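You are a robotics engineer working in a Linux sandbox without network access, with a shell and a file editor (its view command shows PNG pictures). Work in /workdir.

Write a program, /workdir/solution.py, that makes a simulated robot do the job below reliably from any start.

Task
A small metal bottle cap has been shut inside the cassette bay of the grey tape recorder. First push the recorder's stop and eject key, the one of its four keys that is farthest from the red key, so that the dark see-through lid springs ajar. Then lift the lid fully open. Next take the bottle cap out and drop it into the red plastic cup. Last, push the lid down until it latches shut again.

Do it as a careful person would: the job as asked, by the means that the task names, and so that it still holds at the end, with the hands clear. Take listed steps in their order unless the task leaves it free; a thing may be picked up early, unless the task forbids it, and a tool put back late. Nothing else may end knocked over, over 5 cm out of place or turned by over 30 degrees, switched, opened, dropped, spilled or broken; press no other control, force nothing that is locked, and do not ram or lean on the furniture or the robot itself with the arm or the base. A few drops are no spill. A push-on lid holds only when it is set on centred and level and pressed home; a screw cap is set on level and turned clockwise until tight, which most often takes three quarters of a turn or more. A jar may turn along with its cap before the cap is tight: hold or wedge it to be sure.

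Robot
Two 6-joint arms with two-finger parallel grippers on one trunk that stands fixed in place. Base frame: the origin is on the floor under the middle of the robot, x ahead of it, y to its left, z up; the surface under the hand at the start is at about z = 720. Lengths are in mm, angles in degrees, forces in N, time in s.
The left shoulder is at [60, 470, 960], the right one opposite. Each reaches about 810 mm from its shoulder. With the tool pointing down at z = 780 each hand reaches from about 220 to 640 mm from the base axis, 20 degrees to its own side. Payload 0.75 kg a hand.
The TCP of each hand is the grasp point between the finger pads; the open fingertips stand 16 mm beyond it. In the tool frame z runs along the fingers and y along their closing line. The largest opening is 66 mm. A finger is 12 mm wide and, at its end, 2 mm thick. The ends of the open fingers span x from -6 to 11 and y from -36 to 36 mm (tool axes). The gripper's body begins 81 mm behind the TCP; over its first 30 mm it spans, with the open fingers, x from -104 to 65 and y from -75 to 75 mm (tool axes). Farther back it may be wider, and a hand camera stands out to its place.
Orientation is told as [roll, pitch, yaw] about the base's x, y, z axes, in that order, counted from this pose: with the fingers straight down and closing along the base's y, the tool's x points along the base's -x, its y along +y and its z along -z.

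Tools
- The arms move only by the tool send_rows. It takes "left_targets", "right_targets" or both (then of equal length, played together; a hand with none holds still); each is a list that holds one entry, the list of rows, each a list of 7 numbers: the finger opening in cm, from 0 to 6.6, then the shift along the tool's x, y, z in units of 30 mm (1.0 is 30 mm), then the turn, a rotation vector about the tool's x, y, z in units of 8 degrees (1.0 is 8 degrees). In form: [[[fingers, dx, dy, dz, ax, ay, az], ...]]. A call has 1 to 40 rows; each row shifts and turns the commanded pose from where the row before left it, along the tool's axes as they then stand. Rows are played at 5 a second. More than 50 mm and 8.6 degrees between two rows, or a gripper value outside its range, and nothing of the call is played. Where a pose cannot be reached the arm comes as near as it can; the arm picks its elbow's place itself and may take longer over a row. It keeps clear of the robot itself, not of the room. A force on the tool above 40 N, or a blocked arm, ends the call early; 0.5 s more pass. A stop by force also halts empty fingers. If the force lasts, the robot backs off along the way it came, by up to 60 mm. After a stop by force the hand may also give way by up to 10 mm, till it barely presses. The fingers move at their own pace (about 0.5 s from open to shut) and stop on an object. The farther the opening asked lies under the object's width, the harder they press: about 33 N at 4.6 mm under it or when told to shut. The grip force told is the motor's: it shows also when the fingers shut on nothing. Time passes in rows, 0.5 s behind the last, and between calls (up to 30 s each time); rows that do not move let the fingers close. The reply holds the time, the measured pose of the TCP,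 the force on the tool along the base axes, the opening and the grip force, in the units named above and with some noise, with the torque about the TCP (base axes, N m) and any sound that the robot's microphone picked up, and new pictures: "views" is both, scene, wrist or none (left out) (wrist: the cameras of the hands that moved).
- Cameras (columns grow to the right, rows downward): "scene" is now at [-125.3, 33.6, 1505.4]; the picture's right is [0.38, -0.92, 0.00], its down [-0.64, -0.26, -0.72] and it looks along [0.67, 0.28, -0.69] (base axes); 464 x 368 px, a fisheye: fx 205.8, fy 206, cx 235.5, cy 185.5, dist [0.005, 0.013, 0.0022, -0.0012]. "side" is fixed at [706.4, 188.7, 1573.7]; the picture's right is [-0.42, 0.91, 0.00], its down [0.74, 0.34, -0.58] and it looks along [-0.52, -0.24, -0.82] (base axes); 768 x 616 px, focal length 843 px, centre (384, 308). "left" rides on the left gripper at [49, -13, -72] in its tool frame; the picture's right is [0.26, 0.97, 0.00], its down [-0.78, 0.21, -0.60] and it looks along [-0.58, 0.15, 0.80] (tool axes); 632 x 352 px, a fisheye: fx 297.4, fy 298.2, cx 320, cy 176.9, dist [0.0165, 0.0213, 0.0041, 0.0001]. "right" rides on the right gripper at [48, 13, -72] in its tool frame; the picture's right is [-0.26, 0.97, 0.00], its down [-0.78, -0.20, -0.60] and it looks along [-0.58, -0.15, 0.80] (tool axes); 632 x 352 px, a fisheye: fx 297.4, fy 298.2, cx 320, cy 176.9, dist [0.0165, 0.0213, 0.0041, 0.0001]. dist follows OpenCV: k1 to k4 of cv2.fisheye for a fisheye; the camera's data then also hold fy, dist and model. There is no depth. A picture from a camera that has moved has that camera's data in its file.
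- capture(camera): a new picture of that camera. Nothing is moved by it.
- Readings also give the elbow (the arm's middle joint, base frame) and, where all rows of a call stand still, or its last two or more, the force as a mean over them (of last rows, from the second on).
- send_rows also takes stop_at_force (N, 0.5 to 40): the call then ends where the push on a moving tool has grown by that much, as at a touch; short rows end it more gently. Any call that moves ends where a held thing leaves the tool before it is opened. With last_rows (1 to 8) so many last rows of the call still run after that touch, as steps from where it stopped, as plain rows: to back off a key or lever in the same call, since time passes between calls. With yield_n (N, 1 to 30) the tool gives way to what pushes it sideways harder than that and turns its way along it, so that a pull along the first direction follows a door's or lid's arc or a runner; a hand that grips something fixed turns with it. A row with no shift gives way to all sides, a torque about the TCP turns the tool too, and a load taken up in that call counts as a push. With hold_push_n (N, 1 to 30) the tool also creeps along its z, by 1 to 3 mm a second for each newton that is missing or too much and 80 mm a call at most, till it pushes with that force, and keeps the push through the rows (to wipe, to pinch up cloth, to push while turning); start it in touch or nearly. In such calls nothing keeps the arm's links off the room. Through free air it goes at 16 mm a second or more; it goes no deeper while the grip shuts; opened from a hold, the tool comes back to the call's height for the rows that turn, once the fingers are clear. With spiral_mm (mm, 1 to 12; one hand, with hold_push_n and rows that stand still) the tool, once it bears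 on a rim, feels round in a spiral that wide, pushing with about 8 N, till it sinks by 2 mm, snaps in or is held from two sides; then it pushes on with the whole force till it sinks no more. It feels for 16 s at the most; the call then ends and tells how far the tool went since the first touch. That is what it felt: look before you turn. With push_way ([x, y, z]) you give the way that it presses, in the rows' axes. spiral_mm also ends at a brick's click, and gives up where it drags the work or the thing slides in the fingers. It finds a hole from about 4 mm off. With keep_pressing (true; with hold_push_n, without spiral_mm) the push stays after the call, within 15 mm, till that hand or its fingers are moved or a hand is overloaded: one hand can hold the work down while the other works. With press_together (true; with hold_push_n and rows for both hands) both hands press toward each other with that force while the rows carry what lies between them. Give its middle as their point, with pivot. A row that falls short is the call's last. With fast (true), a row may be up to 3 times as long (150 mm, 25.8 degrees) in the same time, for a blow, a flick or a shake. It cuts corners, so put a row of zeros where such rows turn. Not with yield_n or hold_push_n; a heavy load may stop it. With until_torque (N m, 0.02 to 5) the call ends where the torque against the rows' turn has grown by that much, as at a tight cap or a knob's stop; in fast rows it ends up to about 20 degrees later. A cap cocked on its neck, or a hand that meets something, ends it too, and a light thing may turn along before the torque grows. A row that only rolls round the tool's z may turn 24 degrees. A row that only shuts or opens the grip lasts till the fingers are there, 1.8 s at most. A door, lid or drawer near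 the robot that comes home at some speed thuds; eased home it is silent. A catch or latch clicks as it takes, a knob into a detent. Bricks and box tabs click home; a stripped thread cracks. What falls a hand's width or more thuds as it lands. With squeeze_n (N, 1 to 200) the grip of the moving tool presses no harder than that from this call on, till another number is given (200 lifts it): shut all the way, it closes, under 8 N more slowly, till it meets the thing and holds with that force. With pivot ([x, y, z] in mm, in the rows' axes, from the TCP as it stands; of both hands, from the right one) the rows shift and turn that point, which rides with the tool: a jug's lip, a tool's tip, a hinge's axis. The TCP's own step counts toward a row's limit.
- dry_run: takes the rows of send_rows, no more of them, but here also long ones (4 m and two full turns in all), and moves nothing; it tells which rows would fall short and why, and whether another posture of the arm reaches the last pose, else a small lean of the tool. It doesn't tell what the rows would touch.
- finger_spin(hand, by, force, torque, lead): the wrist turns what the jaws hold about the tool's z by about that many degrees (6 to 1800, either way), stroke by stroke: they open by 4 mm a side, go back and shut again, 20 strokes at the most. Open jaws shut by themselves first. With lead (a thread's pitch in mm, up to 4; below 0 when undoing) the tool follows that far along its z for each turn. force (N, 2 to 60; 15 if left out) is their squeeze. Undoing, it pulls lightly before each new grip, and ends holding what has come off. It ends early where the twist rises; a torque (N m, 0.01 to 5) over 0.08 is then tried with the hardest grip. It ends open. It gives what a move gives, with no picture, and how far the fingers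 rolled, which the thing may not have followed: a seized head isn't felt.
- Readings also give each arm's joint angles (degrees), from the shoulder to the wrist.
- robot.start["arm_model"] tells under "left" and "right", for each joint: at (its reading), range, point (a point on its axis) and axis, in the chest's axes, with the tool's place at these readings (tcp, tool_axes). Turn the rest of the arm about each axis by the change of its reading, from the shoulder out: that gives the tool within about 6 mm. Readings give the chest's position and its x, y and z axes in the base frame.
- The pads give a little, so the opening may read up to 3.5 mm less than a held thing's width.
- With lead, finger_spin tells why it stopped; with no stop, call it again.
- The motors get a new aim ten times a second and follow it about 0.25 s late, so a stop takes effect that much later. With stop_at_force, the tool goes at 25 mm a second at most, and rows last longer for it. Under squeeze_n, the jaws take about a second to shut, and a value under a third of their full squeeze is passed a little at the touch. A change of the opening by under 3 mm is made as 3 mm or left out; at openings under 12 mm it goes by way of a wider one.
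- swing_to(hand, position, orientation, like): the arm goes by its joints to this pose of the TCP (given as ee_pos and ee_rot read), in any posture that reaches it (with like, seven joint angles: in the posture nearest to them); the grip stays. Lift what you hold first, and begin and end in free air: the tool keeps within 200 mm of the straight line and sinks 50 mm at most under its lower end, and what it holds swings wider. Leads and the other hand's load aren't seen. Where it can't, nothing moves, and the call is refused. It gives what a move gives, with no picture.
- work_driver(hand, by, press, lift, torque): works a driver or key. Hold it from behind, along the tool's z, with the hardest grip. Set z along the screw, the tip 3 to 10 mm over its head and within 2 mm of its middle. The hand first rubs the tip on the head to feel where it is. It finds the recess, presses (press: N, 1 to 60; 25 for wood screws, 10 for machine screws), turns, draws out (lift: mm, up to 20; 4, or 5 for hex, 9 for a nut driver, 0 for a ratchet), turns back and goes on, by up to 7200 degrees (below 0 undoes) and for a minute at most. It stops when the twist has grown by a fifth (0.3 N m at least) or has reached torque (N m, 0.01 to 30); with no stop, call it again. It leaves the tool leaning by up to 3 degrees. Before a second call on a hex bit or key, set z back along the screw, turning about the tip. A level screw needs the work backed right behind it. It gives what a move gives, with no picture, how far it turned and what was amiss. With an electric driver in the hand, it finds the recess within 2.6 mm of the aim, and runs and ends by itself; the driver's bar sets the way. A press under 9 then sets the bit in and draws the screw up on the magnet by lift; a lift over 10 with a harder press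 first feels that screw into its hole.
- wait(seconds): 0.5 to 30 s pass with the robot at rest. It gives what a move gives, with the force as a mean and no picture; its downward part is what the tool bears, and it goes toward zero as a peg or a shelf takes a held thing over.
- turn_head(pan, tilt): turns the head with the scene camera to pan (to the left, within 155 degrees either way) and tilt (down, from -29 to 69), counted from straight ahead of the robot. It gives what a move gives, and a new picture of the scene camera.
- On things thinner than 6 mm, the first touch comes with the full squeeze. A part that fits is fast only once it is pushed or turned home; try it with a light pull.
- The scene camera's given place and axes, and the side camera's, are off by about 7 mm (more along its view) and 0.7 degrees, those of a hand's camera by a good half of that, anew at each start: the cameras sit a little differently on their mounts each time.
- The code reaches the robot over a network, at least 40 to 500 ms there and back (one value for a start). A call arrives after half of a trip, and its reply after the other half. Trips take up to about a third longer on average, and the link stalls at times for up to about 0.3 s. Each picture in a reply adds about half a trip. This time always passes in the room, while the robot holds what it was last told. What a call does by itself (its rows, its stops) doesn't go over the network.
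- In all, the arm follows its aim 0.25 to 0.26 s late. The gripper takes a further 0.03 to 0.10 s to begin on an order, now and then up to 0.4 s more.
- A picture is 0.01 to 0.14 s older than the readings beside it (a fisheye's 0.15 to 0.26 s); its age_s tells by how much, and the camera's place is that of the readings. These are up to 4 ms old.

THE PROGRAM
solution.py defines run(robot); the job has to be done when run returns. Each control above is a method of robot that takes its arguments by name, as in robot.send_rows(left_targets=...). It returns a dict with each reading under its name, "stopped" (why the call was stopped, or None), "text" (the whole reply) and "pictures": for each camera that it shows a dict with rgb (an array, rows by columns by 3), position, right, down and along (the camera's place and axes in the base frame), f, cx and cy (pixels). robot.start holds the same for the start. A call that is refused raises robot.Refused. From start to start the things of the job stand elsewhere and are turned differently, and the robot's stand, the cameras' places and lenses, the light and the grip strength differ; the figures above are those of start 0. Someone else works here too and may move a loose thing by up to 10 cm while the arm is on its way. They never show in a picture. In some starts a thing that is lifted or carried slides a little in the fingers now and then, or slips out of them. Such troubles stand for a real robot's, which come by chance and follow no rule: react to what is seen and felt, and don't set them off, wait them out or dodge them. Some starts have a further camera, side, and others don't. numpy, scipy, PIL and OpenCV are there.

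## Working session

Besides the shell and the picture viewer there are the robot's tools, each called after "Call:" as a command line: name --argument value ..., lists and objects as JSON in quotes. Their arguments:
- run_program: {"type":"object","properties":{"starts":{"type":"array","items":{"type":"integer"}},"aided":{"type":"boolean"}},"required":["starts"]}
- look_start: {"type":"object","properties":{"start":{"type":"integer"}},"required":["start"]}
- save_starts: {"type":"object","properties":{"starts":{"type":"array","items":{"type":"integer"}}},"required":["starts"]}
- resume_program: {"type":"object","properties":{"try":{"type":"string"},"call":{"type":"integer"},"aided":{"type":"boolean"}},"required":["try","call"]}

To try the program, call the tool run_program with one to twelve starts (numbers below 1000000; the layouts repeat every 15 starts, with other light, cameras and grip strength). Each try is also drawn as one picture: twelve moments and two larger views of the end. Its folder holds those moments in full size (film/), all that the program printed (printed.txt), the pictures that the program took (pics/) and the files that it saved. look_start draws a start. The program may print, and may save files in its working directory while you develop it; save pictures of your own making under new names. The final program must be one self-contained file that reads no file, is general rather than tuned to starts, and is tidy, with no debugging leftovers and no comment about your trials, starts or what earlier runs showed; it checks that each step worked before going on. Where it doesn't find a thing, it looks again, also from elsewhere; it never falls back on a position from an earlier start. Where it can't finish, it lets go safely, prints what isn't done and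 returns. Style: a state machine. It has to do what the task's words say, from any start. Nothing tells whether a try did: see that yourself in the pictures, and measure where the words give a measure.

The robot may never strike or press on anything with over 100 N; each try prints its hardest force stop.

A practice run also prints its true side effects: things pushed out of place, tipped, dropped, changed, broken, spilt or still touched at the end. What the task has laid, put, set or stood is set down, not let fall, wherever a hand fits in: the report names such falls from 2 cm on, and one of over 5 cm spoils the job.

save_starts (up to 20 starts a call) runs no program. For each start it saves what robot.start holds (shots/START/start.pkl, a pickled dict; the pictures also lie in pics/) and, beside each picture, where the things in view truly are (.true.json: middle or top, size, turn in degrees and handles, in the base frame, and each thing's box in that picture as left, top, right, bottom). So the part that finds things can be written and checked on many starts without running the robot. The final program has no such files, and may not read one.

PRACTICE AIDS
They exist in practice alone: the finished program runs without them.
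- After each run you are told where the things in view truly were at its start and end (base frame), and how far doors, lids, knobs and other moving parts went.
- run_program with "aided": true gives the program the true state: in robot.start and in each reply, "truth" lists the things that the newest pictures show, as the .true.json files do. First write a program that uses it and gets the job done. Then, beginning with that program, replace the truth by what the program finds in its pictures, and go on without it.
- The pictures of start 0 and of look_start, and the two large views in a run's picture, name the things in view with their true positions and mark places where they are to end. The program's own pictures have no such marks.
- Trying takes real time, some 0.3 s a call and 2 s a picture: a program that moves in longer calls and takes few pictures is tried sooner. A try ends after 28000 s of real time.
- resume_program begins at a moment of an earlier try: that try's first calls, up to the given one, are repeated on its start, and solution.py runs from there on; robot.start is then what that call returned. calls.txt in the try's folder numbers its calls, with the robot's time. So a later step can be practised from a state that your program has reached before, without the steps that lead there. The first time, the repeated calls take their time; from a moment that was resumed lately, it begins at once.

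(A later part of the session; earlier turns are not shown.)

View /workdir/v/a.png

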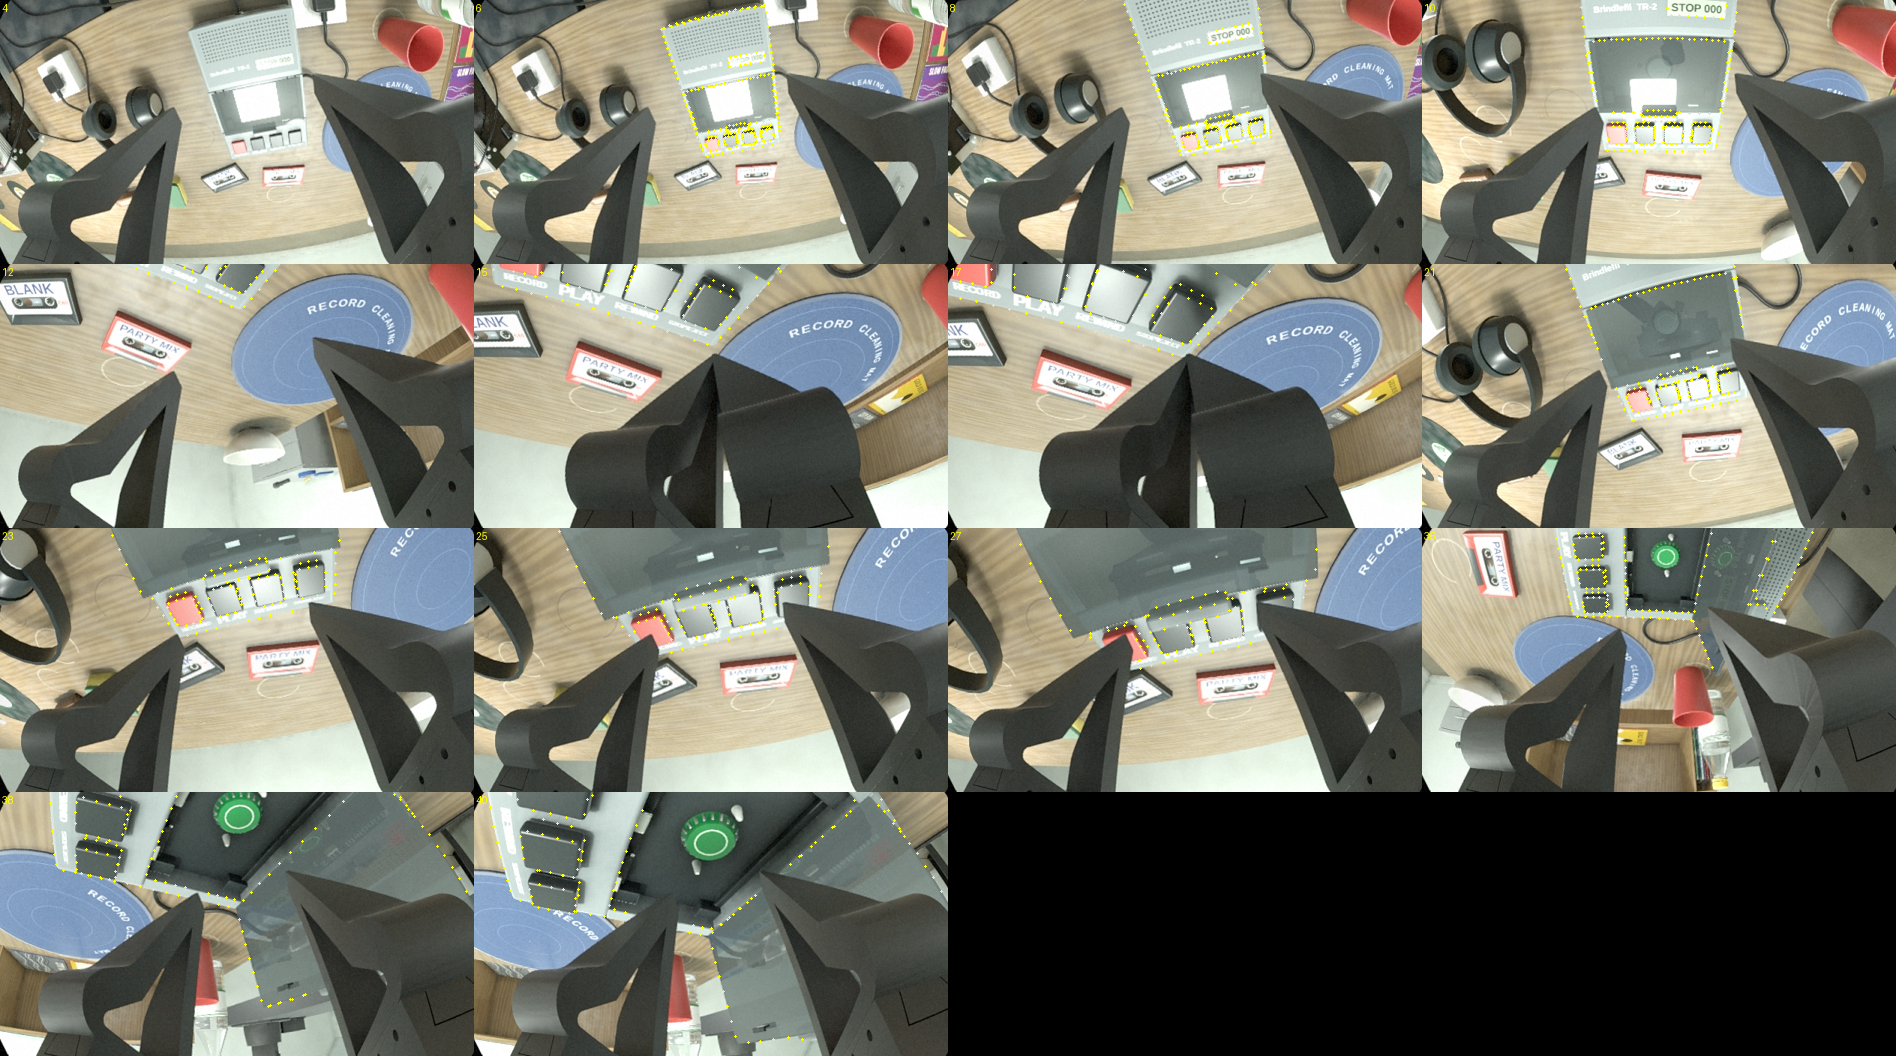

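```bash
cd /workdir && ls && wc -l src/*.py dev.py && cat build.sh && cat src/0_head.py src/a_geom.py src/b_pic.py
```

```text
__pycache__
build.sh
cam.py
clear.py
dev.py
e1.py
e2.py
e3.py
e4.py
e5.py
e6.py
final.py
fit.py
kin.py
lib.py
mont.py
pics
runs
shots
show.py
solution.py
src
start0
summ.py
t1.py
t10.py
t11.py
t12.py
t2.py
t3.py
t4.py
t5.py
t6.py
t7.py
t8.py
t9.py
v
views.pkl
views2.pkl
xarm.py
xlib.py
    3 src/0_head.py
   62 src/a_geom.py
   94 src/b_pic.py
  178 src/c_fit.py
  143 src/d_arm.py
  216 src/e_world.py
   52 src/f_plan.py
  181 src/g_job.py
   53 dev.py
  982 total
cd /workdir; cat src/*.py > final.py; if [ "$1" = dev ]; then cat final.py dev.py > solution.py; else cp final.py solution.py; fi; python3 -m py_compile solution.py
import itertools
from dataclasses import dataclass

import cv2
import numpy as np
from scipy.optimize import least_squares
from scipy.spatial.transform import Rotation

UP = np.array([0.0, 0.0, 1.0])
TOOL_DOWN = np.diag([-1.0, 1.0, -1.0])


# ---------------------------------------------------------------- geometry

def turn(vector):
    """Rotation matrix of a rotation vector in degrees."""
    return Rotation.from_rotvec(vector, degrees=True).as_matrix()


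def turn_vector(matrix):
    return Rotation.from_matrix(matrix).as_rotvec(degrees=True)


def heading(azimuth):
    return np.array([np.cos(np.radians(azimuth)), np.sin(np.radians(azimuth)), 0.0])


def azimuth_of(vector):
    return np.degrees(np.arctan2(vector[1], vector[0]))


def unit(vectors):
    return vectors / np.maximum(np.linalg.norm(vectors, axis=-1, keepdims=True), 1e-9)


class Pose:
    """A place and three axes; pose(points) maps its own coordinates outward."""

    def __init__(self, place=(0, 0, 0), axes=np.eye(3)):
        self.place, self.axes = np.array(place, float), np.array(axes, float)

    def __call__(self, points):
        return np.asarray(points, float) @ self.axes.T + self.place

    def __mul__(self, other):
        return Pose(self(other.place), self.axes @ other.axes)

    def inverse(self):
        return Pose(-self.place @ self.axes, self.axes.T)

    def shifted(self, shift):
        return Pose(self.place + shift, self.axes)

    def way_to(self, other, step, turn_step):
        """Evenly spaced poses up to and including the other one."""
        shift, swing = other.place - self.place, turn_vector(self.axes.T @ other.axes)
        count = int(np.ceil(max(np.linalg.norm(shift) / step, np.linalg.norm(swing) / turn_step, 1e-6)))
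        return [Pose(self.place + shift * k / count, self.axes @ turn(swing * k / count))
                for k in range(1, count + 1)]


def hand_at(tip, lean=0.0, toward=0.0, yaw=0.0):
    """TCP pose with the fingertips at tip and the fingers leaning toward an azimuth."""
    axes = turn(heading(toward - 90) * lean) @ turn(UP * yaw) @ TOOL_DOWN
    return Pose(np.asarray(tip, float) - 16 * axes[:, 2], axes)


# ---------------------------------------------------------------- pictures

class Picture:
    """A camera picture with its lens model and its edge maps."""
    DIRECTIONS = 12
    MARGIN = 64

    def __init__(self, data):
        self.rgb = np.asarray(data["rgb"], np.uint8)
        axes = np.array([data["right"], data["down"], data["along"]], float).T
        self.pose = Pose(data["position"], Rotation.from_matrix(axes).as_matrix())
        self.focal = np.array([data["f"], data.get("fy", data["f"])], float)
        self.centre = np.array([data["cx"], data["cy"]], float)
        self.dist = np.array(data["dist"], float) if data.get("model") == "fisheye" else None
        self.hidden = np.zeros(self.rgb.shape[:2], bool)
        logs = np.log(self.rgb.astype(np.float32) + 25)
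        red, green, blue = logs.transpose(2, 0, 1)
        planes = np.dstack([logs.mean(2), 1.5 * (red - blue), 1.5 * green - 0.75 * (red + blue)])
        planes = cv2.GaussianBlur(planes, (0, 0), 0.9)
        self.slopes = [cv2.Sobel(planes, cv2.CV_32F, 1 - k, k) / 8 for k in (0, 1)]
        self.maps = {}

    def bend(self, angle):
        square = angle * angle
        k = self.dist
        return 1 + square * (k[0] + square * (k[1] + square * (k[2] + square * k[3])))

    def pixels(self, points):
        """Pixels of points given in the camera's own axes."""
        radius = np.maximum(np.hypot(points[..., 0], points[..., 1]), 1e-9)
        angle = np.arctan2(radius, points[..., 2])
        spread = np.tan(np.minimum(angle, 1.5)) if self.dist is None else angle * self.bend(angle)
        return points[..., :2] * (spread / radius)[..., None] * self.focal + self.centre

    def rays(self, pixels):
        """Unit rays of pixels, in the camera's own axes."""
        flat = (np.asarray(pixels, float) - self.centre) / self.focal
        spread = np.linalg.norm(flat, axis=-1, keepdims=True)
        angle = np.arctan(spread)
        if self.dist is not None:
            for _ in range(10):
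                angle = spread / self.bend(angle)
        return np.concatenate([unit(flat) * np.sin(angle), np.cos(angle)], -1)

    def shows(self, pixels):
        height, width = self.hidden.shape
        column, row = np.moveaxis(np.round(pixels).astype(int), -1, 0)
        inside = (column > 2) & (column < width - 3) & (row > 2) & (row < height - 3)
        return inside & ~self.hidden[row.clip(0, height - 1), column.clip(0, width - 1)]

    @staticmethod
    def sample(image, pixels):
        pixels = pixels.astype(np.float32)
        return cv2.remap(image, pixels[..., 0], pixels[..., 1], cv2.INTER_LINEAR)

    @staticmethod
    def edge_strength(slope_x, slope_y, normal_x, normal_y):
        across = np.linalg.norm(slope_x * normal_x + slope_y * normal_y, axis=-1)
        along = np.linalg.norm(slope_x * normal_y - slope_y * normal_x, axis=-1)
        return np.maximum(across - 1.5 * along, 0)

    def edge_map(self, index):
        """Padded map of how much more each place looks like an edge of one direction than its surroundings."""
        if index not in self.maps:
            angle = np.pi * index / self.DIRECTIONS
            edge = self.edge_strength(*self.slopes, np.float32(np.cos(angle)), np.float32(np.sin(angle)))
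            edge = cv2.GaussianBlur(edge / (edge + 0.03), (0, 0), 1.3)
            edge = (edge - cv2.blur(edge, (21, 21))) * ~self.hidden
            self.maps[index] = np.pad(edge, self.MARGIN)
        return self.maps[index]

    def shift_scores(self, pixels, normals, reach):
        """Summed edge evidence for every whole-pixel shift of the given edge points."""
        total = np.zeros((2 * reach + 1,) * 2, np.float32)
        bins = np.round(np.arctan2(normals[:, 1], normals[:, 0]) / np.pi * self.DIRECTIONS).astype(int)
        corners = np.round(pixels).astype(int) + self.MARGIN - reach
        for (column, row), index in zip(corners, bins % self.DIRECTIONS):
            window = self.edge_map(index)[max(row, 0):row + len(total), max(column, 0):column + len(total)]
            if window.shape == total.shape:
                total += window
        return total

    def nearest_edges(self, pixels, normals, spread):
        """Offset along each normal to the likeliest edge, and the weight of that edge."""
        offsets = np.arange(-2.5 * spread - 1, 2.5 * spread + 1.01, 0.25)
        probes = pixels[:, None] + normals[:, None] * offsets[:, None]
        edge = self.edge_strength(*(self.sample(slope, probes) for slope in self.slopes),
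                                  normals[:, None, :1], normals[:, None, 1:])
        peak = (edge >= np.roll(edge, 1, 1)) & (edge > np.roll(edge, -1, 1))
        peak[:, [0, -1]] = False
        weight = peak * edge / (edge + 0.03) * np.exp(-0.5 * (offsets / spread) ** 2)
        return offsets[weight.argmax(1)], weight.max(1)
```

```bash
cd /workdir && cat src/c_fit.py src/d_arm.py
```

```text
# ---------------------------------------------------------------- edge fitting

@dataclass
class Fit:
    values: np.ndarray
    covariance: np.ndarray
    seen: int = 0
    quality: float = 0.0
    merit: float = -np.inf


class EdgeFitter:
    """Fits the values of a model to the edges in a picture, given a Gaussian prior.

    The model maps values to edge points and their directions, in the camera's axes;
    its second function tells which of those points the camera can see.
    """

    def __init__(self, picture, edges, visible, guess, covariance):
        self.picture, self.edges, self.visible = picture, edges, visible
        self.guess, self.covariance = np.array(guess, float), covariance
        self.stiffness = np.linalg.inv(covariance)

    def pixels(self, values):
        return self.picture.pixels(self.edges(values)[0])

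    def outline(self, values, clip=True):
        points, directions = self.edges(values)
        pixels = self.picture.pixels(points)
        tangents = unit(self.picture.pixels(points + 0.5 * directions) - pixels)
        used = self.visible(values) & (self.picture.shows(pixels) if clip else points[:, 2] > 0)
        return used, pixels[used], tangents[used] @ [[0, 1], [-1, 0]]

    def motion(self, values, used):
        """How the used pixels move with each value."""
        base = self.pixels(values)[used]
        return np.stack([(self.pixels(values + step)[used] - base) / 0.01
                         for step in 0.01 * np.eye(len(values))], -1)

    def candidates(self, count, draws=60):
        """Best values among draws from the prior, each slid over the picture as a whole."""
        used, pixels, normals = self.outline(self.guess)
        if used.sum() < 12:
            return []
        slide = self.motion(self.guess, used).mean(0)
        scatter = slide @ self.covariance @ slide.T
        gain = self.covariance @ slide.T @ np.linalg.inv(scatter)
        reach = int(np.clip(3.5 * np.sqrt(scatter.diagonal().max()), 5, 50))
        shifts = np.stack(np.meshgrid(*[np.arange(-reach, reach + 1)] * 2), -1)
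        unlikely = np.einsum("...i,ij,...j", shifts, np.linalg.inv(scatter), shifts)
        steps = np.random.default_rng(0).multivariate_normal(0 * self.guess, self.covariance, draws)
        steps[0] = 0
        found = []
        for step in steps - steps @ slide.T @ gain.T:
            used, pixels, normals = self.outline(self.guess + step, clip=False)
            scores = self.picture.shift_scores(pixels[::2], normals[::2], reach) - 0.1 * unlikely
            best = np.unravel_index(scores.argmax(), scores.shape)
            found.append((scores[best], self.guess + step + gain @ shifts[best]))
        return [values for _, values in sorted(found, key=lambda item: -item[0])[:count]]

    def refine(self, values):
        values = np.array(values)
        for spread in (4, 3, 3, 2, 2, 1.5, 1.5, 1.2, 1.2):
            used, pixels, normals = self.outline(values)
            if used.sum() < 12:
                return Fit(self.guess, self.covariance)
            offsets, weights = self.picture.nearest_edges(pixels, normals, spread)
            slope = np.einsum("ij,ijk->ik", normals, self.motion(values, used))
            weighted = slope.T * weights * 0.3 / spread ** 2
            covariance = np.linalg.inv(weighted @ slope + self.stiffness)
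            values += covariance @ (weighted @ offsets + self.stiffness @ (self.guess - values))
        strain = (values - self.guess) @ self.stiffness @ (values - self.guess)
        return Fit(values, covariance, used.sum(), weights.mean(), (weights - 0.2).sum() - 0.4 * strain)

    def solve(self, count=6):
        fits = [self.refine(values) for values in [self.guess] + self.candidates(count)]
        return max(fits, key=lambda fit: fit.merit)


def line_points(lines, spacing):
    """Points along straight lines, and the direction at each."""
    points, directions = [], []
    for start, end in np.array(lines, float):
        count = max(2, int(np.linalg.norm(end - start) / spacing))
        points.append(start + (end - start) * np.linspace(0, 1, count + 2)[1:-1, None])
        directions.append(np.tile(unit(end - start), (count, 1)))
    return np.vstack(points), np.vstack(directions)


def box_lines(low, high):
    """The edges of a box that are long enough to be seen."""
    corners = np.unique([[(low, high)[k >> axis & 1][axis] for axis in range(3)] for k in range(8)], axis=0)
    return [(a, b) for a, b in itertools.combinations(corners, 2)
            if np.count_nonzero(a - b) == 1 and np.abs(a - b).sum() > 12]


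def box_hides(low, high, points, eye):
    way = eye - points + 1e-9
    near, far = (np.add(low, 0.3) - points) / way, (np.subtract(high, 0.3) - points) / way
    enter, leave = np.minimum(near, far).max(1), np.maximum(near, far).min(1)
    return (enter < leave) & (leave > 0) & (enter < 1)


# ---------------------------------------------------------------- shapes

class Fingers:
    """The fingers in the tool's axes, with the middle of their tips at x = 0."""
    CAMERA_SHIFT = np.array([-4.7, 0.0, 0.0])
    LINES = [((-4.8, -0.4, 15.8), (-20.6, 3.7, -30)), ((-4.8, -0.4, 15.8), (4.8, -0.4, 16)),
             ((4.8, 0.9, 16), (10, 12, -10))]
    PARTS = [[(-5, -0.5, 16), (5, -0.5, 16), (5, 1, 16), (-28, 4, -50), (-21, 20.5, -30), (14, 4, -30), (14, 20.5, -30)],
             [(13, 3, -28), (13, 21, -28), (23, 4, -41), (23, 23, -41), (24, 4, -52), (24, 23, -52),
              (-33, 4, -58), (-33, 23, -58), (-25, 4, -75), (15, 4, -75), (15, 23, -75)]]
    BODY = [((-25, -76, -99), (15, 76, -73)), ((41, 2, -93), (64, 26, -70)), ((-112, -26, -125), (-62, 26, -88))]

    @staticmethod
    def opened(points, opening, side):
        return (np.asarray(points, float) + [0, opening / 2, 0]) * [1, side, 1]

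    @classmethod
    def edges(cls, opening):
        return line_points(np.vstack([cls.opened(cls.LINES, opening, side) for side in (-1, 1)]), 1.5)

    @classmethod
    def mask(cls, picture, mount, opening):
        mask = np.zeros(picture.hidden.shape, np.uint8)
        for part, side in itertools.product(cls.PARTS, (-1, 1)):
            points = line_points(list(itertools.combinations(cls.opened(part, opening, side), 2)), 2)[0]
            pixels = picture.pixels(mount.inverse()(points)).astype(np.int32)
            cv2.fillConvexPoly(mask, cv2.convexHull(pixels), 1)
        return cv2.dilate(mask, cv2.getStructuringElement(cv2.MORPH_ELLIPSE, (15, 15))) > 0


class Recorder:
    """The recorder about the middle of its top: x toward the keys, y from the red key to the eject key."""
    HEIGHT = 52.0
    CASE = (-124.5, -74.5, -16.7), (124.5, 74.5, 0)
    KEYS = [((79, y - 11.4, 0), (105.5, y + 11.4, 9)) for y in (-51, -17, 17, 51)]
    DISPLAY = (-58.8, 8, 0), (-42.2, 63.7, 0)
    BAY = (-22, -63.5, 0), (58.5, 63.5, 0)
    PLATE = (0, -70.4, -0.5), (84.5, 70.4, 1.5)
    TAB = (81, -19.6, 1.5), (87.5, 19.6, 14)
    RED_KEY = np.array([92.0, -51.0, 9.0])
    EJECT_KEY = np.array([92.0, 51.0, 9.0])
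    BAY_FLOOR = -18.0
    SOLIDS = [((-124.5, -74.5, -52), (124.5, 74.5, -22)),
              ((58.5, -74.5, -52), (124.5, 74.5, 0)), ((52, -63.5, -52), (60, 63.5, -8)),
              ((-124.5, -74.5, -52), (-22, 74.5, 0)), ((-24, -63.5, -52), (-16, 63.5, -6)),
              ((-24, 63.5, -52), (60, 74.5, 0)), ((-24, -74.5, -52), (60, -63.5, 0)),
              ((12.8, 18.8, -30), (17.2, 23.2, -8)), ((12.8, -23.2, -30), (17.2, -18.8, -8))]

    def __init__(self):
        def outline(boxes, spacing):
            return line_points([line for box in boxes for line in box_lines(*box)], spacing)
        self.body = [outline([self.CASE], 5), outline(self.KEYS, 3.5), outline([self.DISPLAY], 4),
                     outline([self.BAY], 4)]
        self.lid = [outline([self.PLATE], 6), outline([self.TAB], 3.5)]
        parts = [len(points) for points, _ in self.body + self.lid]
        self.in_bay = np.repeat([False, False, False, True, False, False], parts)
        self.on_lid = np.repeat([False, False, False, False, True, True], parts)
        self.points, self.directions = (np.vstack(column) for column in zip(*self.body + self.lid))

    @staticmethod
    def lid_pose(angle):
        return Pose([-20, 0, 2], turn([0, -angle, 0]))

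    def edges(self, angle):
        lid, moves = self.lid_pose(angle), self.on_lid[:, None]
        return (np.where(moves, lid(self.points), self.points),
                np.where(moves, self.directions @ lid.axes.T, self.directions))

    def visible(self, angle, eye):
        points, to_lid = self.edges(angle)[0], self.lid_pose(angle).inverse()
        hidden = [box_hides(*box, points, eye) for box in [self.CASE] + self.KEYS]
        hidden += [box_hides(*box, to_lid(points), to_lid(eye)) for box in (self.PLATE, self.TAB)]
        return ~np.any(hidden, 0) & ~(self.in_bay & (angle < 45))


# ---------------------------------------------------------------- the arm

class OutOfReach(Exception):
    pass


class Arm:
    """Moves one hand through poses as the motors read them, leading each joint by its friction."""
    JOINTS = [0, 1, 3, 4, 5, 6]

    def __init__(self, robot, side):
        self.robot, self.side, self.reply = robot, side, robot.start
        model, chest = robot.start["arm_model"][side], np.array(robot.start["chest position"])
        self.zero = np.array(model["at"])[self.JOINTS]
        self.limits = np.array(model["range"])[self.JOINTS] + [4, -4]
        self.limits[2, 0] += 12
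        self.pivots = np.array(model["point"])[self.JOINTS] + chest
        self.joint_axes = unit(np.array(model["axis"])[self.JOINTS])
        self.tool = Pose(model["tcp"] + chest, Rotation.from_matrix(np.transpose(model["tool_axes"])).as_matrix())
        self.shoulder = self.pivots[1]
        self.span = np.linalg.norm(np.diff(self.pivots[[1, 2, 4]], axis=0), axis=1).sum()
        self.command, self.opening = self.pose, 66.0
        self.sense, self.bias = np.zeros(6), np.zeros(6)
        self.heard = ""

    def read(self, name):
        return self.reply[f"{self.side}_{name}"]

    @property
    def pose(self):
        axes = Rotation.from_euler("xyz", self.read("ee_rot"), degrees=True).as_matrix() @ TOOL_DOWN
        return Pose(self.read("ee_pos"), axes)

    @property
    def width(self):
        return self.read("gripper_width")

    @property
    def angles(self):
        angles = np.array(self.read("joint angles"))[self.JOINTS]
        return self.solve(self.pose, angles, within_limits=False)

    def forward(self, angles):
        """Tool pose and Jacobian (per degree) at the given joint angles."""
        link, pivots, axes = Pose(), [], []
        for pivot, axis, swing in zip(self.pivots, self.joint_axes, turn(self.joint_axes * (angles - self.zero)[:, None])):
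            pivots.append(link(pivot))
            axes.append(link.axes @ axis)
            link = link * Pose(pivot - swing @ pivot, swing)
        tool = link * self.tool
        return tool, np.vstack([np.radians(np.cross(axes, tool.place - pivots)).T, np.transpose(axes)])

    def solve(self, pose, angles=None, within_limits=True):
        if angles is None:
            waist = azimuth_of(pose([0, 0, -200]) - self.shoulder)
            spin = (waist - azimuth_of(pose.axes[:, 1]) + 270) % 360 - 180
            angles = [waist, 35, 70, 0, 70, spin]
        angles = np.array(angles, float)
        for _ in range(40):
            tool, jacobian = self.forward(angles)
            miss = np.r_[pose.place - tool.place, turn_vector(pose.axes @ tool.axes.T)]
            if np.abs(miss).max() < 0.02:
                break
            step = np.linalg.solve(jacobian.T @ jacobian + 1e-3 * np.eye(6), jacobian.T @ miss)
            angles += step * min(1, 12 / np.abs(step).max())
        outside = np.any((angles < self.limits[:, 0]) | (angles > self.limits[:, 1]))
        if within_limits and (outside or np.abs(miss).max() > 0.5):
            raise OutOfReach
        return angles

    def reaches(self, *poses):
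        try:
            for pose in poses:
                self.solve(pose)
        except OutOfReach:
            return False
        return True

    def lead(self, angles):
        """How far each joint must be told to go beyond its aim, against sag and friction."""
        stretch = np.linalg.norm((self.forward(angles)[0]([0, 0, -200]) - self.shoulder)[:2])
        sag = np.array([0, -stretch / 315, -0.2, 0.1, 0, 0])
        friction = np.array([0.15, stretch / 415, 0.38, 0.15, 0.28, 0.2])
        return sag + self.bias + self.sense * friction

    def send(self, poses, hold=0, **options):
        rows = []
        for pose in poses:
            for part in self.command.way_to(pose, 45, 8):
                step = self.command.inverse() * part
                rows.append([*step.place / 30, *turn_vector(step.axes) / 8])
                self.command = part
        rows = [[self.opening / 10] + [float(value) for value in row] for row in rows + [[0] * 6] * hold]
        self.heard = ""
        for first in range(0, len(rows), 40):
            self.reply = self.robot.send_rows(**{f"{self.side}_targets": [rows[first:first + 40]]}, **options)
            self.heard += str(self.reply.get("heard") or "")
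            if self.reply["stopped"] or any("out of reach" in key for key in self.reply):
                self.command = self.pose
                return False
        return True

    def follow(self, path, free=True, hold=1):
        """Go through joint angles; in free air, learn from where the arm comes to rest."""
        last, poses = self.angles, []
        for angles in path:
            moved = np.abs(angles - last) > 0.08
            self.sense = np.where(moved, np.sign(angles - last), self.sense)
            last = np.where(moved, angles, last)
            poses.append(self.forward(angles + self.lead(angles))[0])
        done = self.send(poses, hold)
        if done and free:
            self.bias = np.clip(self.bias + 0.6 * (path[-1] - self.angles), -0.6, 0.6)
        return done

    def move(self, *poses, step=20.0, free=True, hold=1):
        """Go in straight lines, step mm to a row."""
        last, path = self.pose, [self.angles]
        for pose in poses:
            for part in last.way_to(pose, step, min(6.0, step / 2)):
                path.append(self.solve(part, path[-1]))
            last = pose
        return self.follow(path[1:], free, hold)

    def travel(self, pose):
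        """Go by the joints, for long ways and turns well above the table."""
        start, end = self.angles, self.solve(pose)
        count = max(np.abs(end - start).max() / 6, np.linalg.norm(pose.place - self.pose.place) / 25, 2)
        return self.follow(np.linspace(start, end, int(count) + 1)[1:])

    def swing(self, pose):
        """Go to a pose that is given outright, so that the commanded pose is known exactly."""
        like = np.insert(self.solve(pose), 2, 0)
        orientation = Rotation.from_matrix(pose.axes @ TOOL_DOWN).as_euler("xyz", degrees=True)
        self.reply = self.robot.swing_to(hand=self.side, position=pose.place.tolist(),
                                         orientation=orientation.tolist(), like=like.tolist())
        self.command = self.pose if self.reply["stopped"] else pose

    def grip(self, opening, squeeze=None):
        self.opening = opening
        self.send([], hold=7 if squeeze else 4, **({"squeeze_n": squeeze} if squeeze else {}))
```

```bash
cd /workdir && cat src/e_world.py src/f_plan.py
```

```text
# ---------------------------------------------------------------- what is known of the scene

def circle(radius, height, count=48):
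    angles = np.linspace(0, 2 * np.pi, count, endpoint=False)
    return np.c_[radius * np.cos(angles), radius * np.sin(angles), np.full(count, height)]


def redness(rgb):
    red, green, blue = np.moveaxis(rgb.astype(np.float32), -1, 0)
    return (red - green - 0.5 * np.abs(green - blue)) / (red + green + blue + 30)


def greenness(rgb):
    red, green, blue = np.moveaxis(rgb.astype(np.float32), -1, 0)
    return (green - np.maximum(red, blue)) / (red + green + blue + 20)


@dataclass
class Round:
    """A round thing of one colour, about the middle of its foot."""
    hull: np.ndarray
    colour: object
    threshold: float


CUP_HEIGHT = 100.0
CUP = Round(np.vstack([circle(26, 0), circle(36.5, CUP_HEIGHT)]), redness, 0.16)
CAP = Round(np.vstack([circle(15.5, 0), circle(13.3, 5.5)]), greenness, 0.10)


class World:
    """Kalman estimate of the recorder, its lid and the error in the hand's readings."""
    PLACE, YAW, LID, SHIFT, TILT = slice(0, 3), 3, 4, slice(5, 8), slice(8, 11)
    TABLE = 720.0

    def __init__(self, robot, arm):
        self.robot, self.arm, self.recorder = robot, arm, Recorder()
        self.values = np.zeros(11)
        self.values[2] = self.TABLE + Recorder.HEIGHT
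        self.covariance = np.diag(np.array([20, 20, 4, 6, 1, 6, 6, 6, 3, 3, 3.0]) ** 2)
        self.told_mount = arm.pose.inverse() * Picture(robot.start["pictures"][arm.side]).pose
        self.mount = self.told_mount.shifted(Fingers.CAMERA_SHIFT)
        self.told, self.picture = arm.pose, None

    @property
    def table(self):
        return self.values[2] - Recorder.HEIGHT

    @property
    def lid(self):
        return self.values[self.LID]

    def frame(self, values=None):
        values = self.values if values is None else values
        return Pose(values[self.PLACE], turn(UP * values[self.YAW]))

    def true_pose(self, told, values=None):
        values = self.values if values is None else values
        return Pose(told.place + values[self.SHIFT], turn(values[self.TILT]) @ told.axes)

    def told_pose(self, true):
        return Pose(true.place - self.values[self.SHIFT], turn(-self.values[self.TILT]) @ true.axes)

    def camera(self, values=None):
        return self.true_pose(self.told, values) * self.mount

    def loosen(self, index, spread):
        self.covariance[index, index] += np.square(spread)

    def expect_lid(self, angle, spread):
        self.covariance[self.LID, :] = self.covariance[:, self.LID] = 0
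        self.values[self.LID], self.covariance[self.LID, self.LID] = angle, spread ** 2

    def capture(self, mask=True):
        """Take a wrist picture; the hand's error may have drifted with the way gone since the last one."""
        self.picture = Picture(self.robot.capture(camera=self.arm.side)["pictures"][self.arm.side])
        if mask:
            self.picture.hidden = Fingers.mask(self.picture, self.mount, self.arm.width)
        told = self.picture.pose * self.told_mount.inverse()
        gone = self.told.inverse() * told
        way = min(np.linalg.norm(gone.place) + 2 * np.linalg.norm(turn_vector(gone.axes)), 300)
        self.loosen([5, 6, 7], 1.2 + way / 90)
        self.loosen([8, 9, 10], 0.4 + way / 200)
        self.loosen([0, 1, 3], 0.3)
        self.told = told

    def calibrate(self):
        """Find how the camera sits on the hand from the edges of the open fingers."""
        self.capture(mask=False)
        points, directions = Fingers.edges(self.arm.width)
        nominal = self.told_mount.shifted(Fingers.CAMERA_SHIFT)

        def mount(values):
            return Pose(nominal.place + values[:3], turn(values[3:]) @ nominal.axes)

        def edges(values):
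            view = mount(values).inverse()
            return view(points), directions @ view.axes.T

        fit = EdgeFitter(self.picture, edges, lambda values: np.ones(len(points), bool), np.zeros(6),
                         np.diag([16, 16, 16, 0.16, 0.16, 0.16])).solve()
        if fit.quality > 0.62:
            self.mount = mount(fit.values)
        return fit.quality > 0.62

    def fitter(self, values, covariance):
        def edges(values):
            points, directions = self.recorder.edges(values[self.LID])
            view = self.camera(values).inverse() * self.frame(values)
            return view(points), directions @ view.axes.T

        def visible(values):
            return self.recorder.visible(values[self.LID], self.frame(values).inverse()(self.camera(values).place))

        return EdgeFitter(self.picture, edges, visible, values, covariance)

    def believable(self, fit):
        """Enough edges match, and the red key, if in view, is the reddest of the keys."""
        if fit.seen < 40 or fit.quality < 0.3:
            return False
        view = self.camera(fit.values).inverse() * self.frame(fit.values)
        reds = []
        for low, high in Recorder.KEYS:
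            pixels = self.picture.pixels(view(np.random.default_rng(0).uniform(low, high, (200, 3))))
            pixels = pixels[self.picture.shows(pixels)]
            colours = self.picture.sample(self.picture.rgb, pixels[None])[0] if len(pixels) > 120 else None
            reds.append(np.nan if colours is None else np.percentile(redness(colours), 85))
        return not (reds[0] < 0.02 or any(red > 0.08 for red in reds[1:]))

    def adopt(self, fit):
        if not self.believable(fit):
            return False
        self.values, self.covariance = fit.values, fit.covariance
        return True

    def track(self):
        """Update from the latest picture; False if the recorder is not seen where it was."""
        return self.adopt(self.fitter(self.values, self.covariance).solve())

    def track_lid(self, angles, spread):
        """Update from the latest picture, trying the lid at several angles."""
        fits = []
        for angle in angles:
            self.expect_lid(angle, spread)
            fits.append(self.fitter(self.values, self.covariance).solve(3))
        return self.adopt(max(fits, key=lambda fit: fit.merit))

    def from_above(self, middle, reach, scale):
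        """The latest picture as seen from straight above, true to scale at the height of the middle."""
        grid = np.stack(np.meshgrid(*[np.arange(-reach, reach + 1) * scale] * 2), -1)
        points = middle + np.dstack([grid, np.zeros(grid.shape[:2])])
        pixels = self.picture.pixels(self.camera().inverse()(points))
        smooth = cv2.GaussianBlur(self.picture.rgb, (0, 0), 0.8)
        plan = Picture({"rgb": self.picture.sample(smooth, pixels), "position": middle, "f": 1, "cx": 0, "cy": 0,
                        "right": [1, 0, 0], "down": [0, 1, 0], "along": [0, 0, 1]})
        plan.hidden = cv2.dilate(np.uint8(~self.picture.shows(pixels)), np.ones((5, 5))) > 0
        return plan

    def search(self, reach=130, scale=2.5):
        """Look for the recorder anywhere in the latest picture, turned any way."""
        camera = self.camera()
        ray = camera.axes @ self.picture.rays(self.picture.centre * [1, 0.6])
        middle = camera.place + ray * (self.values[2] - camera.place[2]) / ray[2]
        plan = self.from_above(middle, reach, scale)
        points, directions = self.recorder.edges(self.lid)
        flat = (self.recorder.visible(self.lid, np.array([100, 0, 1e4])) & (np.abs(points[:, 2] - 4) < 6)
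                & (np.abs(directions[:, 2]) < 0.5))
        hints = []
        for yaw in range(-180, 180, 5):
            spin = turn(UP * yaw)[:2].T
            scores = plan.shift_scores(points[flat] @ spin / scale + reach,
                                       np.cross(directions[flat], UP) @ spin, reach)
            row, column = np.unravel_index(scores.argmax(), scores.shape)
            hints.append((scores.max(), *middle[:2] + (np.array([column, row]) - reach) * scale, yaw))
        covariance, fits = self.covariance.copy(), []
        for index, spread in ((0, 8), (1, 8), (self.YAW, 3)):
            covariance[index, :] = covariance[:, index] = 0
            covariance[index, index] = spread ** 2
        for _, *hint in sorted(hints, reverse=True)[:6]:
            values = self.values.copy()
            values[[0, 1, self.YAW]] = hint
            fits.append(self.fitter(values, covariance).solve(3))
        fits = [fit for fit in fits if fit.seen > 150 and self.believable(fit)]
        return bool(fits) and self.adopt(max(fits, key=lambda fit: fit.merit))

    def find_round(self, thing, foot, spread):
        """Places of the feet of all blobs in the latest picture that have the thing's colour, shape and size."""
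        picture, camera = self.picture, self.camera()
        mask = (thing.colour(cv2.GaussianBlur(picture.rgb, (0, 0), 0.8)) > thing.threshold) & ~picture.hidden
        mask = cv2.morphologyEx(np.uint8(mask), cv2.MORPH_CLOSE, np.ones((5, 5), np.uint8))
        normals, view, found = circle(1, 0, 36)[:, :2], camera.inverse(), []
        for contour in cv2.findContours(mask, cv2.RETR_EXTERNAL, cv2.CHAIN_APPROX_NONE)[0]:
            pixels = contour[:, 0].astype(float)
            ray = camera.axes @ picture.rays(pixels.mean(0))
            if cv2.contourArea(contour) < 60 or ray[2] > -0.2:
                continue
            extremes = pixels[(pixels @ normals.T).argmax(0)]
            clear = picture.shows(extremes + 2 * normals)
            if clear.sum() < 16:
                continue
            extent = (extremes * normals).sum(1) + 0.5

            def misfit(place):
                outline = picture.pixels(view(thing.hull + place))
                return np.r_[((outline @ normals.T).max(0) - extent)[clear] / 2, (place[2] - foot) / spread]

            middle = thing.hull[:, 2].mean()
            guess = camera.place + ray * (foot + middle - camera.place[2]) / ray[2] - UP * middle
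            place = least_squares(misfit, guess, loss="soft_l1").x
            size = np.ptp(picture.pixels(view(thing.hull + place)), axis=0).mean()
            error = 2 * np.percentile(np.abs(misfit(place)[:-1]), 80)
            if error < 1 + 0.03 * size and abs(place[2] - foot) < 3 * spread:
                found.append((error / size, place))
        return [place for _, place in sorted(found, key=lambda item: item[0])]


# ---------------------------------------------------------------- room for the hand

def box_gap(points, low, high):
    """Least distance from the points to a box; below zero when one is inside."""
    beyond = np.maximum(np.subtract(low, points), np.subtract(points, high))
    return (np.linalg.norm(np.maximum(beyond, 0), axis=1) + np.minimum(beyond.max(1), 0)).min()


def hand_points(*openings):
    """Points on the edges of the fingers at these openings, and on the gripper's body, in the tool's axes."""
    lines = [line for opening, part, side in itertools.product(openings, Fingers.PARTS, (-1, 1))
             for line in itertools.combinations(Fingers.opened(part, opening, side), 2)]
    tips = [Fingers.opened(Fingers.PARTS[0][:3], opening, side) for opening in openings for side in (-1, 1)]
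    body = [line for box in Fingers.BODY for line in box_lines(*box)]
    return np.vstack([*tips, line_points(lines, 2.5)[0], line_points(body, 6)[0]])


def room_at_recorder(points, lid_angle, foot):
    """Least gap to the recorder's parts, weighed by how much room each deserves."""
    to_lid = Recorder.lid_pose(lid_angle).inverse()
    behind = UP * (60 if to_lid(foot)[2] < 0 else -60)
    gaps = [box_gap(to_lid(points), np.minimum(low, low + behind), np.maximum(high, high + behind)) / 2 - 4
            for low, high in (Recorder.PLATE, Recorder.TAB)]
    near = points[(points[:, 2] > foot[2] + 3) & (points[:, 2] < 25)]
    if len(near):
        gaps += [box_gap(near, *box) - 5 for box in Recorder.KEYS]
        gaps += [box_gap(near, *box) - 1 for box in Recorder.SOLIDS]
    return min(gaps)


def plan_grasp(world, foot, opening):
    """The reachable way to pinch the cap at its rim with the most room around the hand: (lean, yaw)."""
    points, to_recorder, plans = hand_points(opening, 30), world.frame().inverse(), []
    for lean, yaw in itertools.product(range(5, 46, 5), range(-180, 180, 5)):
        pose = grasp_pose(foot, lean, yaw)
        if np.linalg.norm(world.told_pose(pose)([0, 0, -200]) - world.arm.shoulder) > world.arm.span:
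            continue
        room = room_at_recorder((to_recorder * pose)(points), world.lid, to_recorder(foot))
        plans.append((min(room, 6) - 0.04 * abs(lean - 15), lean, yaw))
    for room, lean, yaw in sorted(plans, reverse=True):
        pose = world.told_pose(grasp_pose(foot, lean, yaw))
        if world.arm.reaches(pose, pose.shifted(UP * 45)):
            return room, lean, yaw
    raise OutOfReach


def grasp_pose(foot, lean, yaw):
    """Fingers on both sides of the cap, their lower corners on its support and near its middle."""
    tip = foot + heading(yaw) * min(3.0, lean / 6) + UP * 4.8 * np.sin(np.radians(lean))
    return hand_at(tip, lean, yaw, yaw)
```

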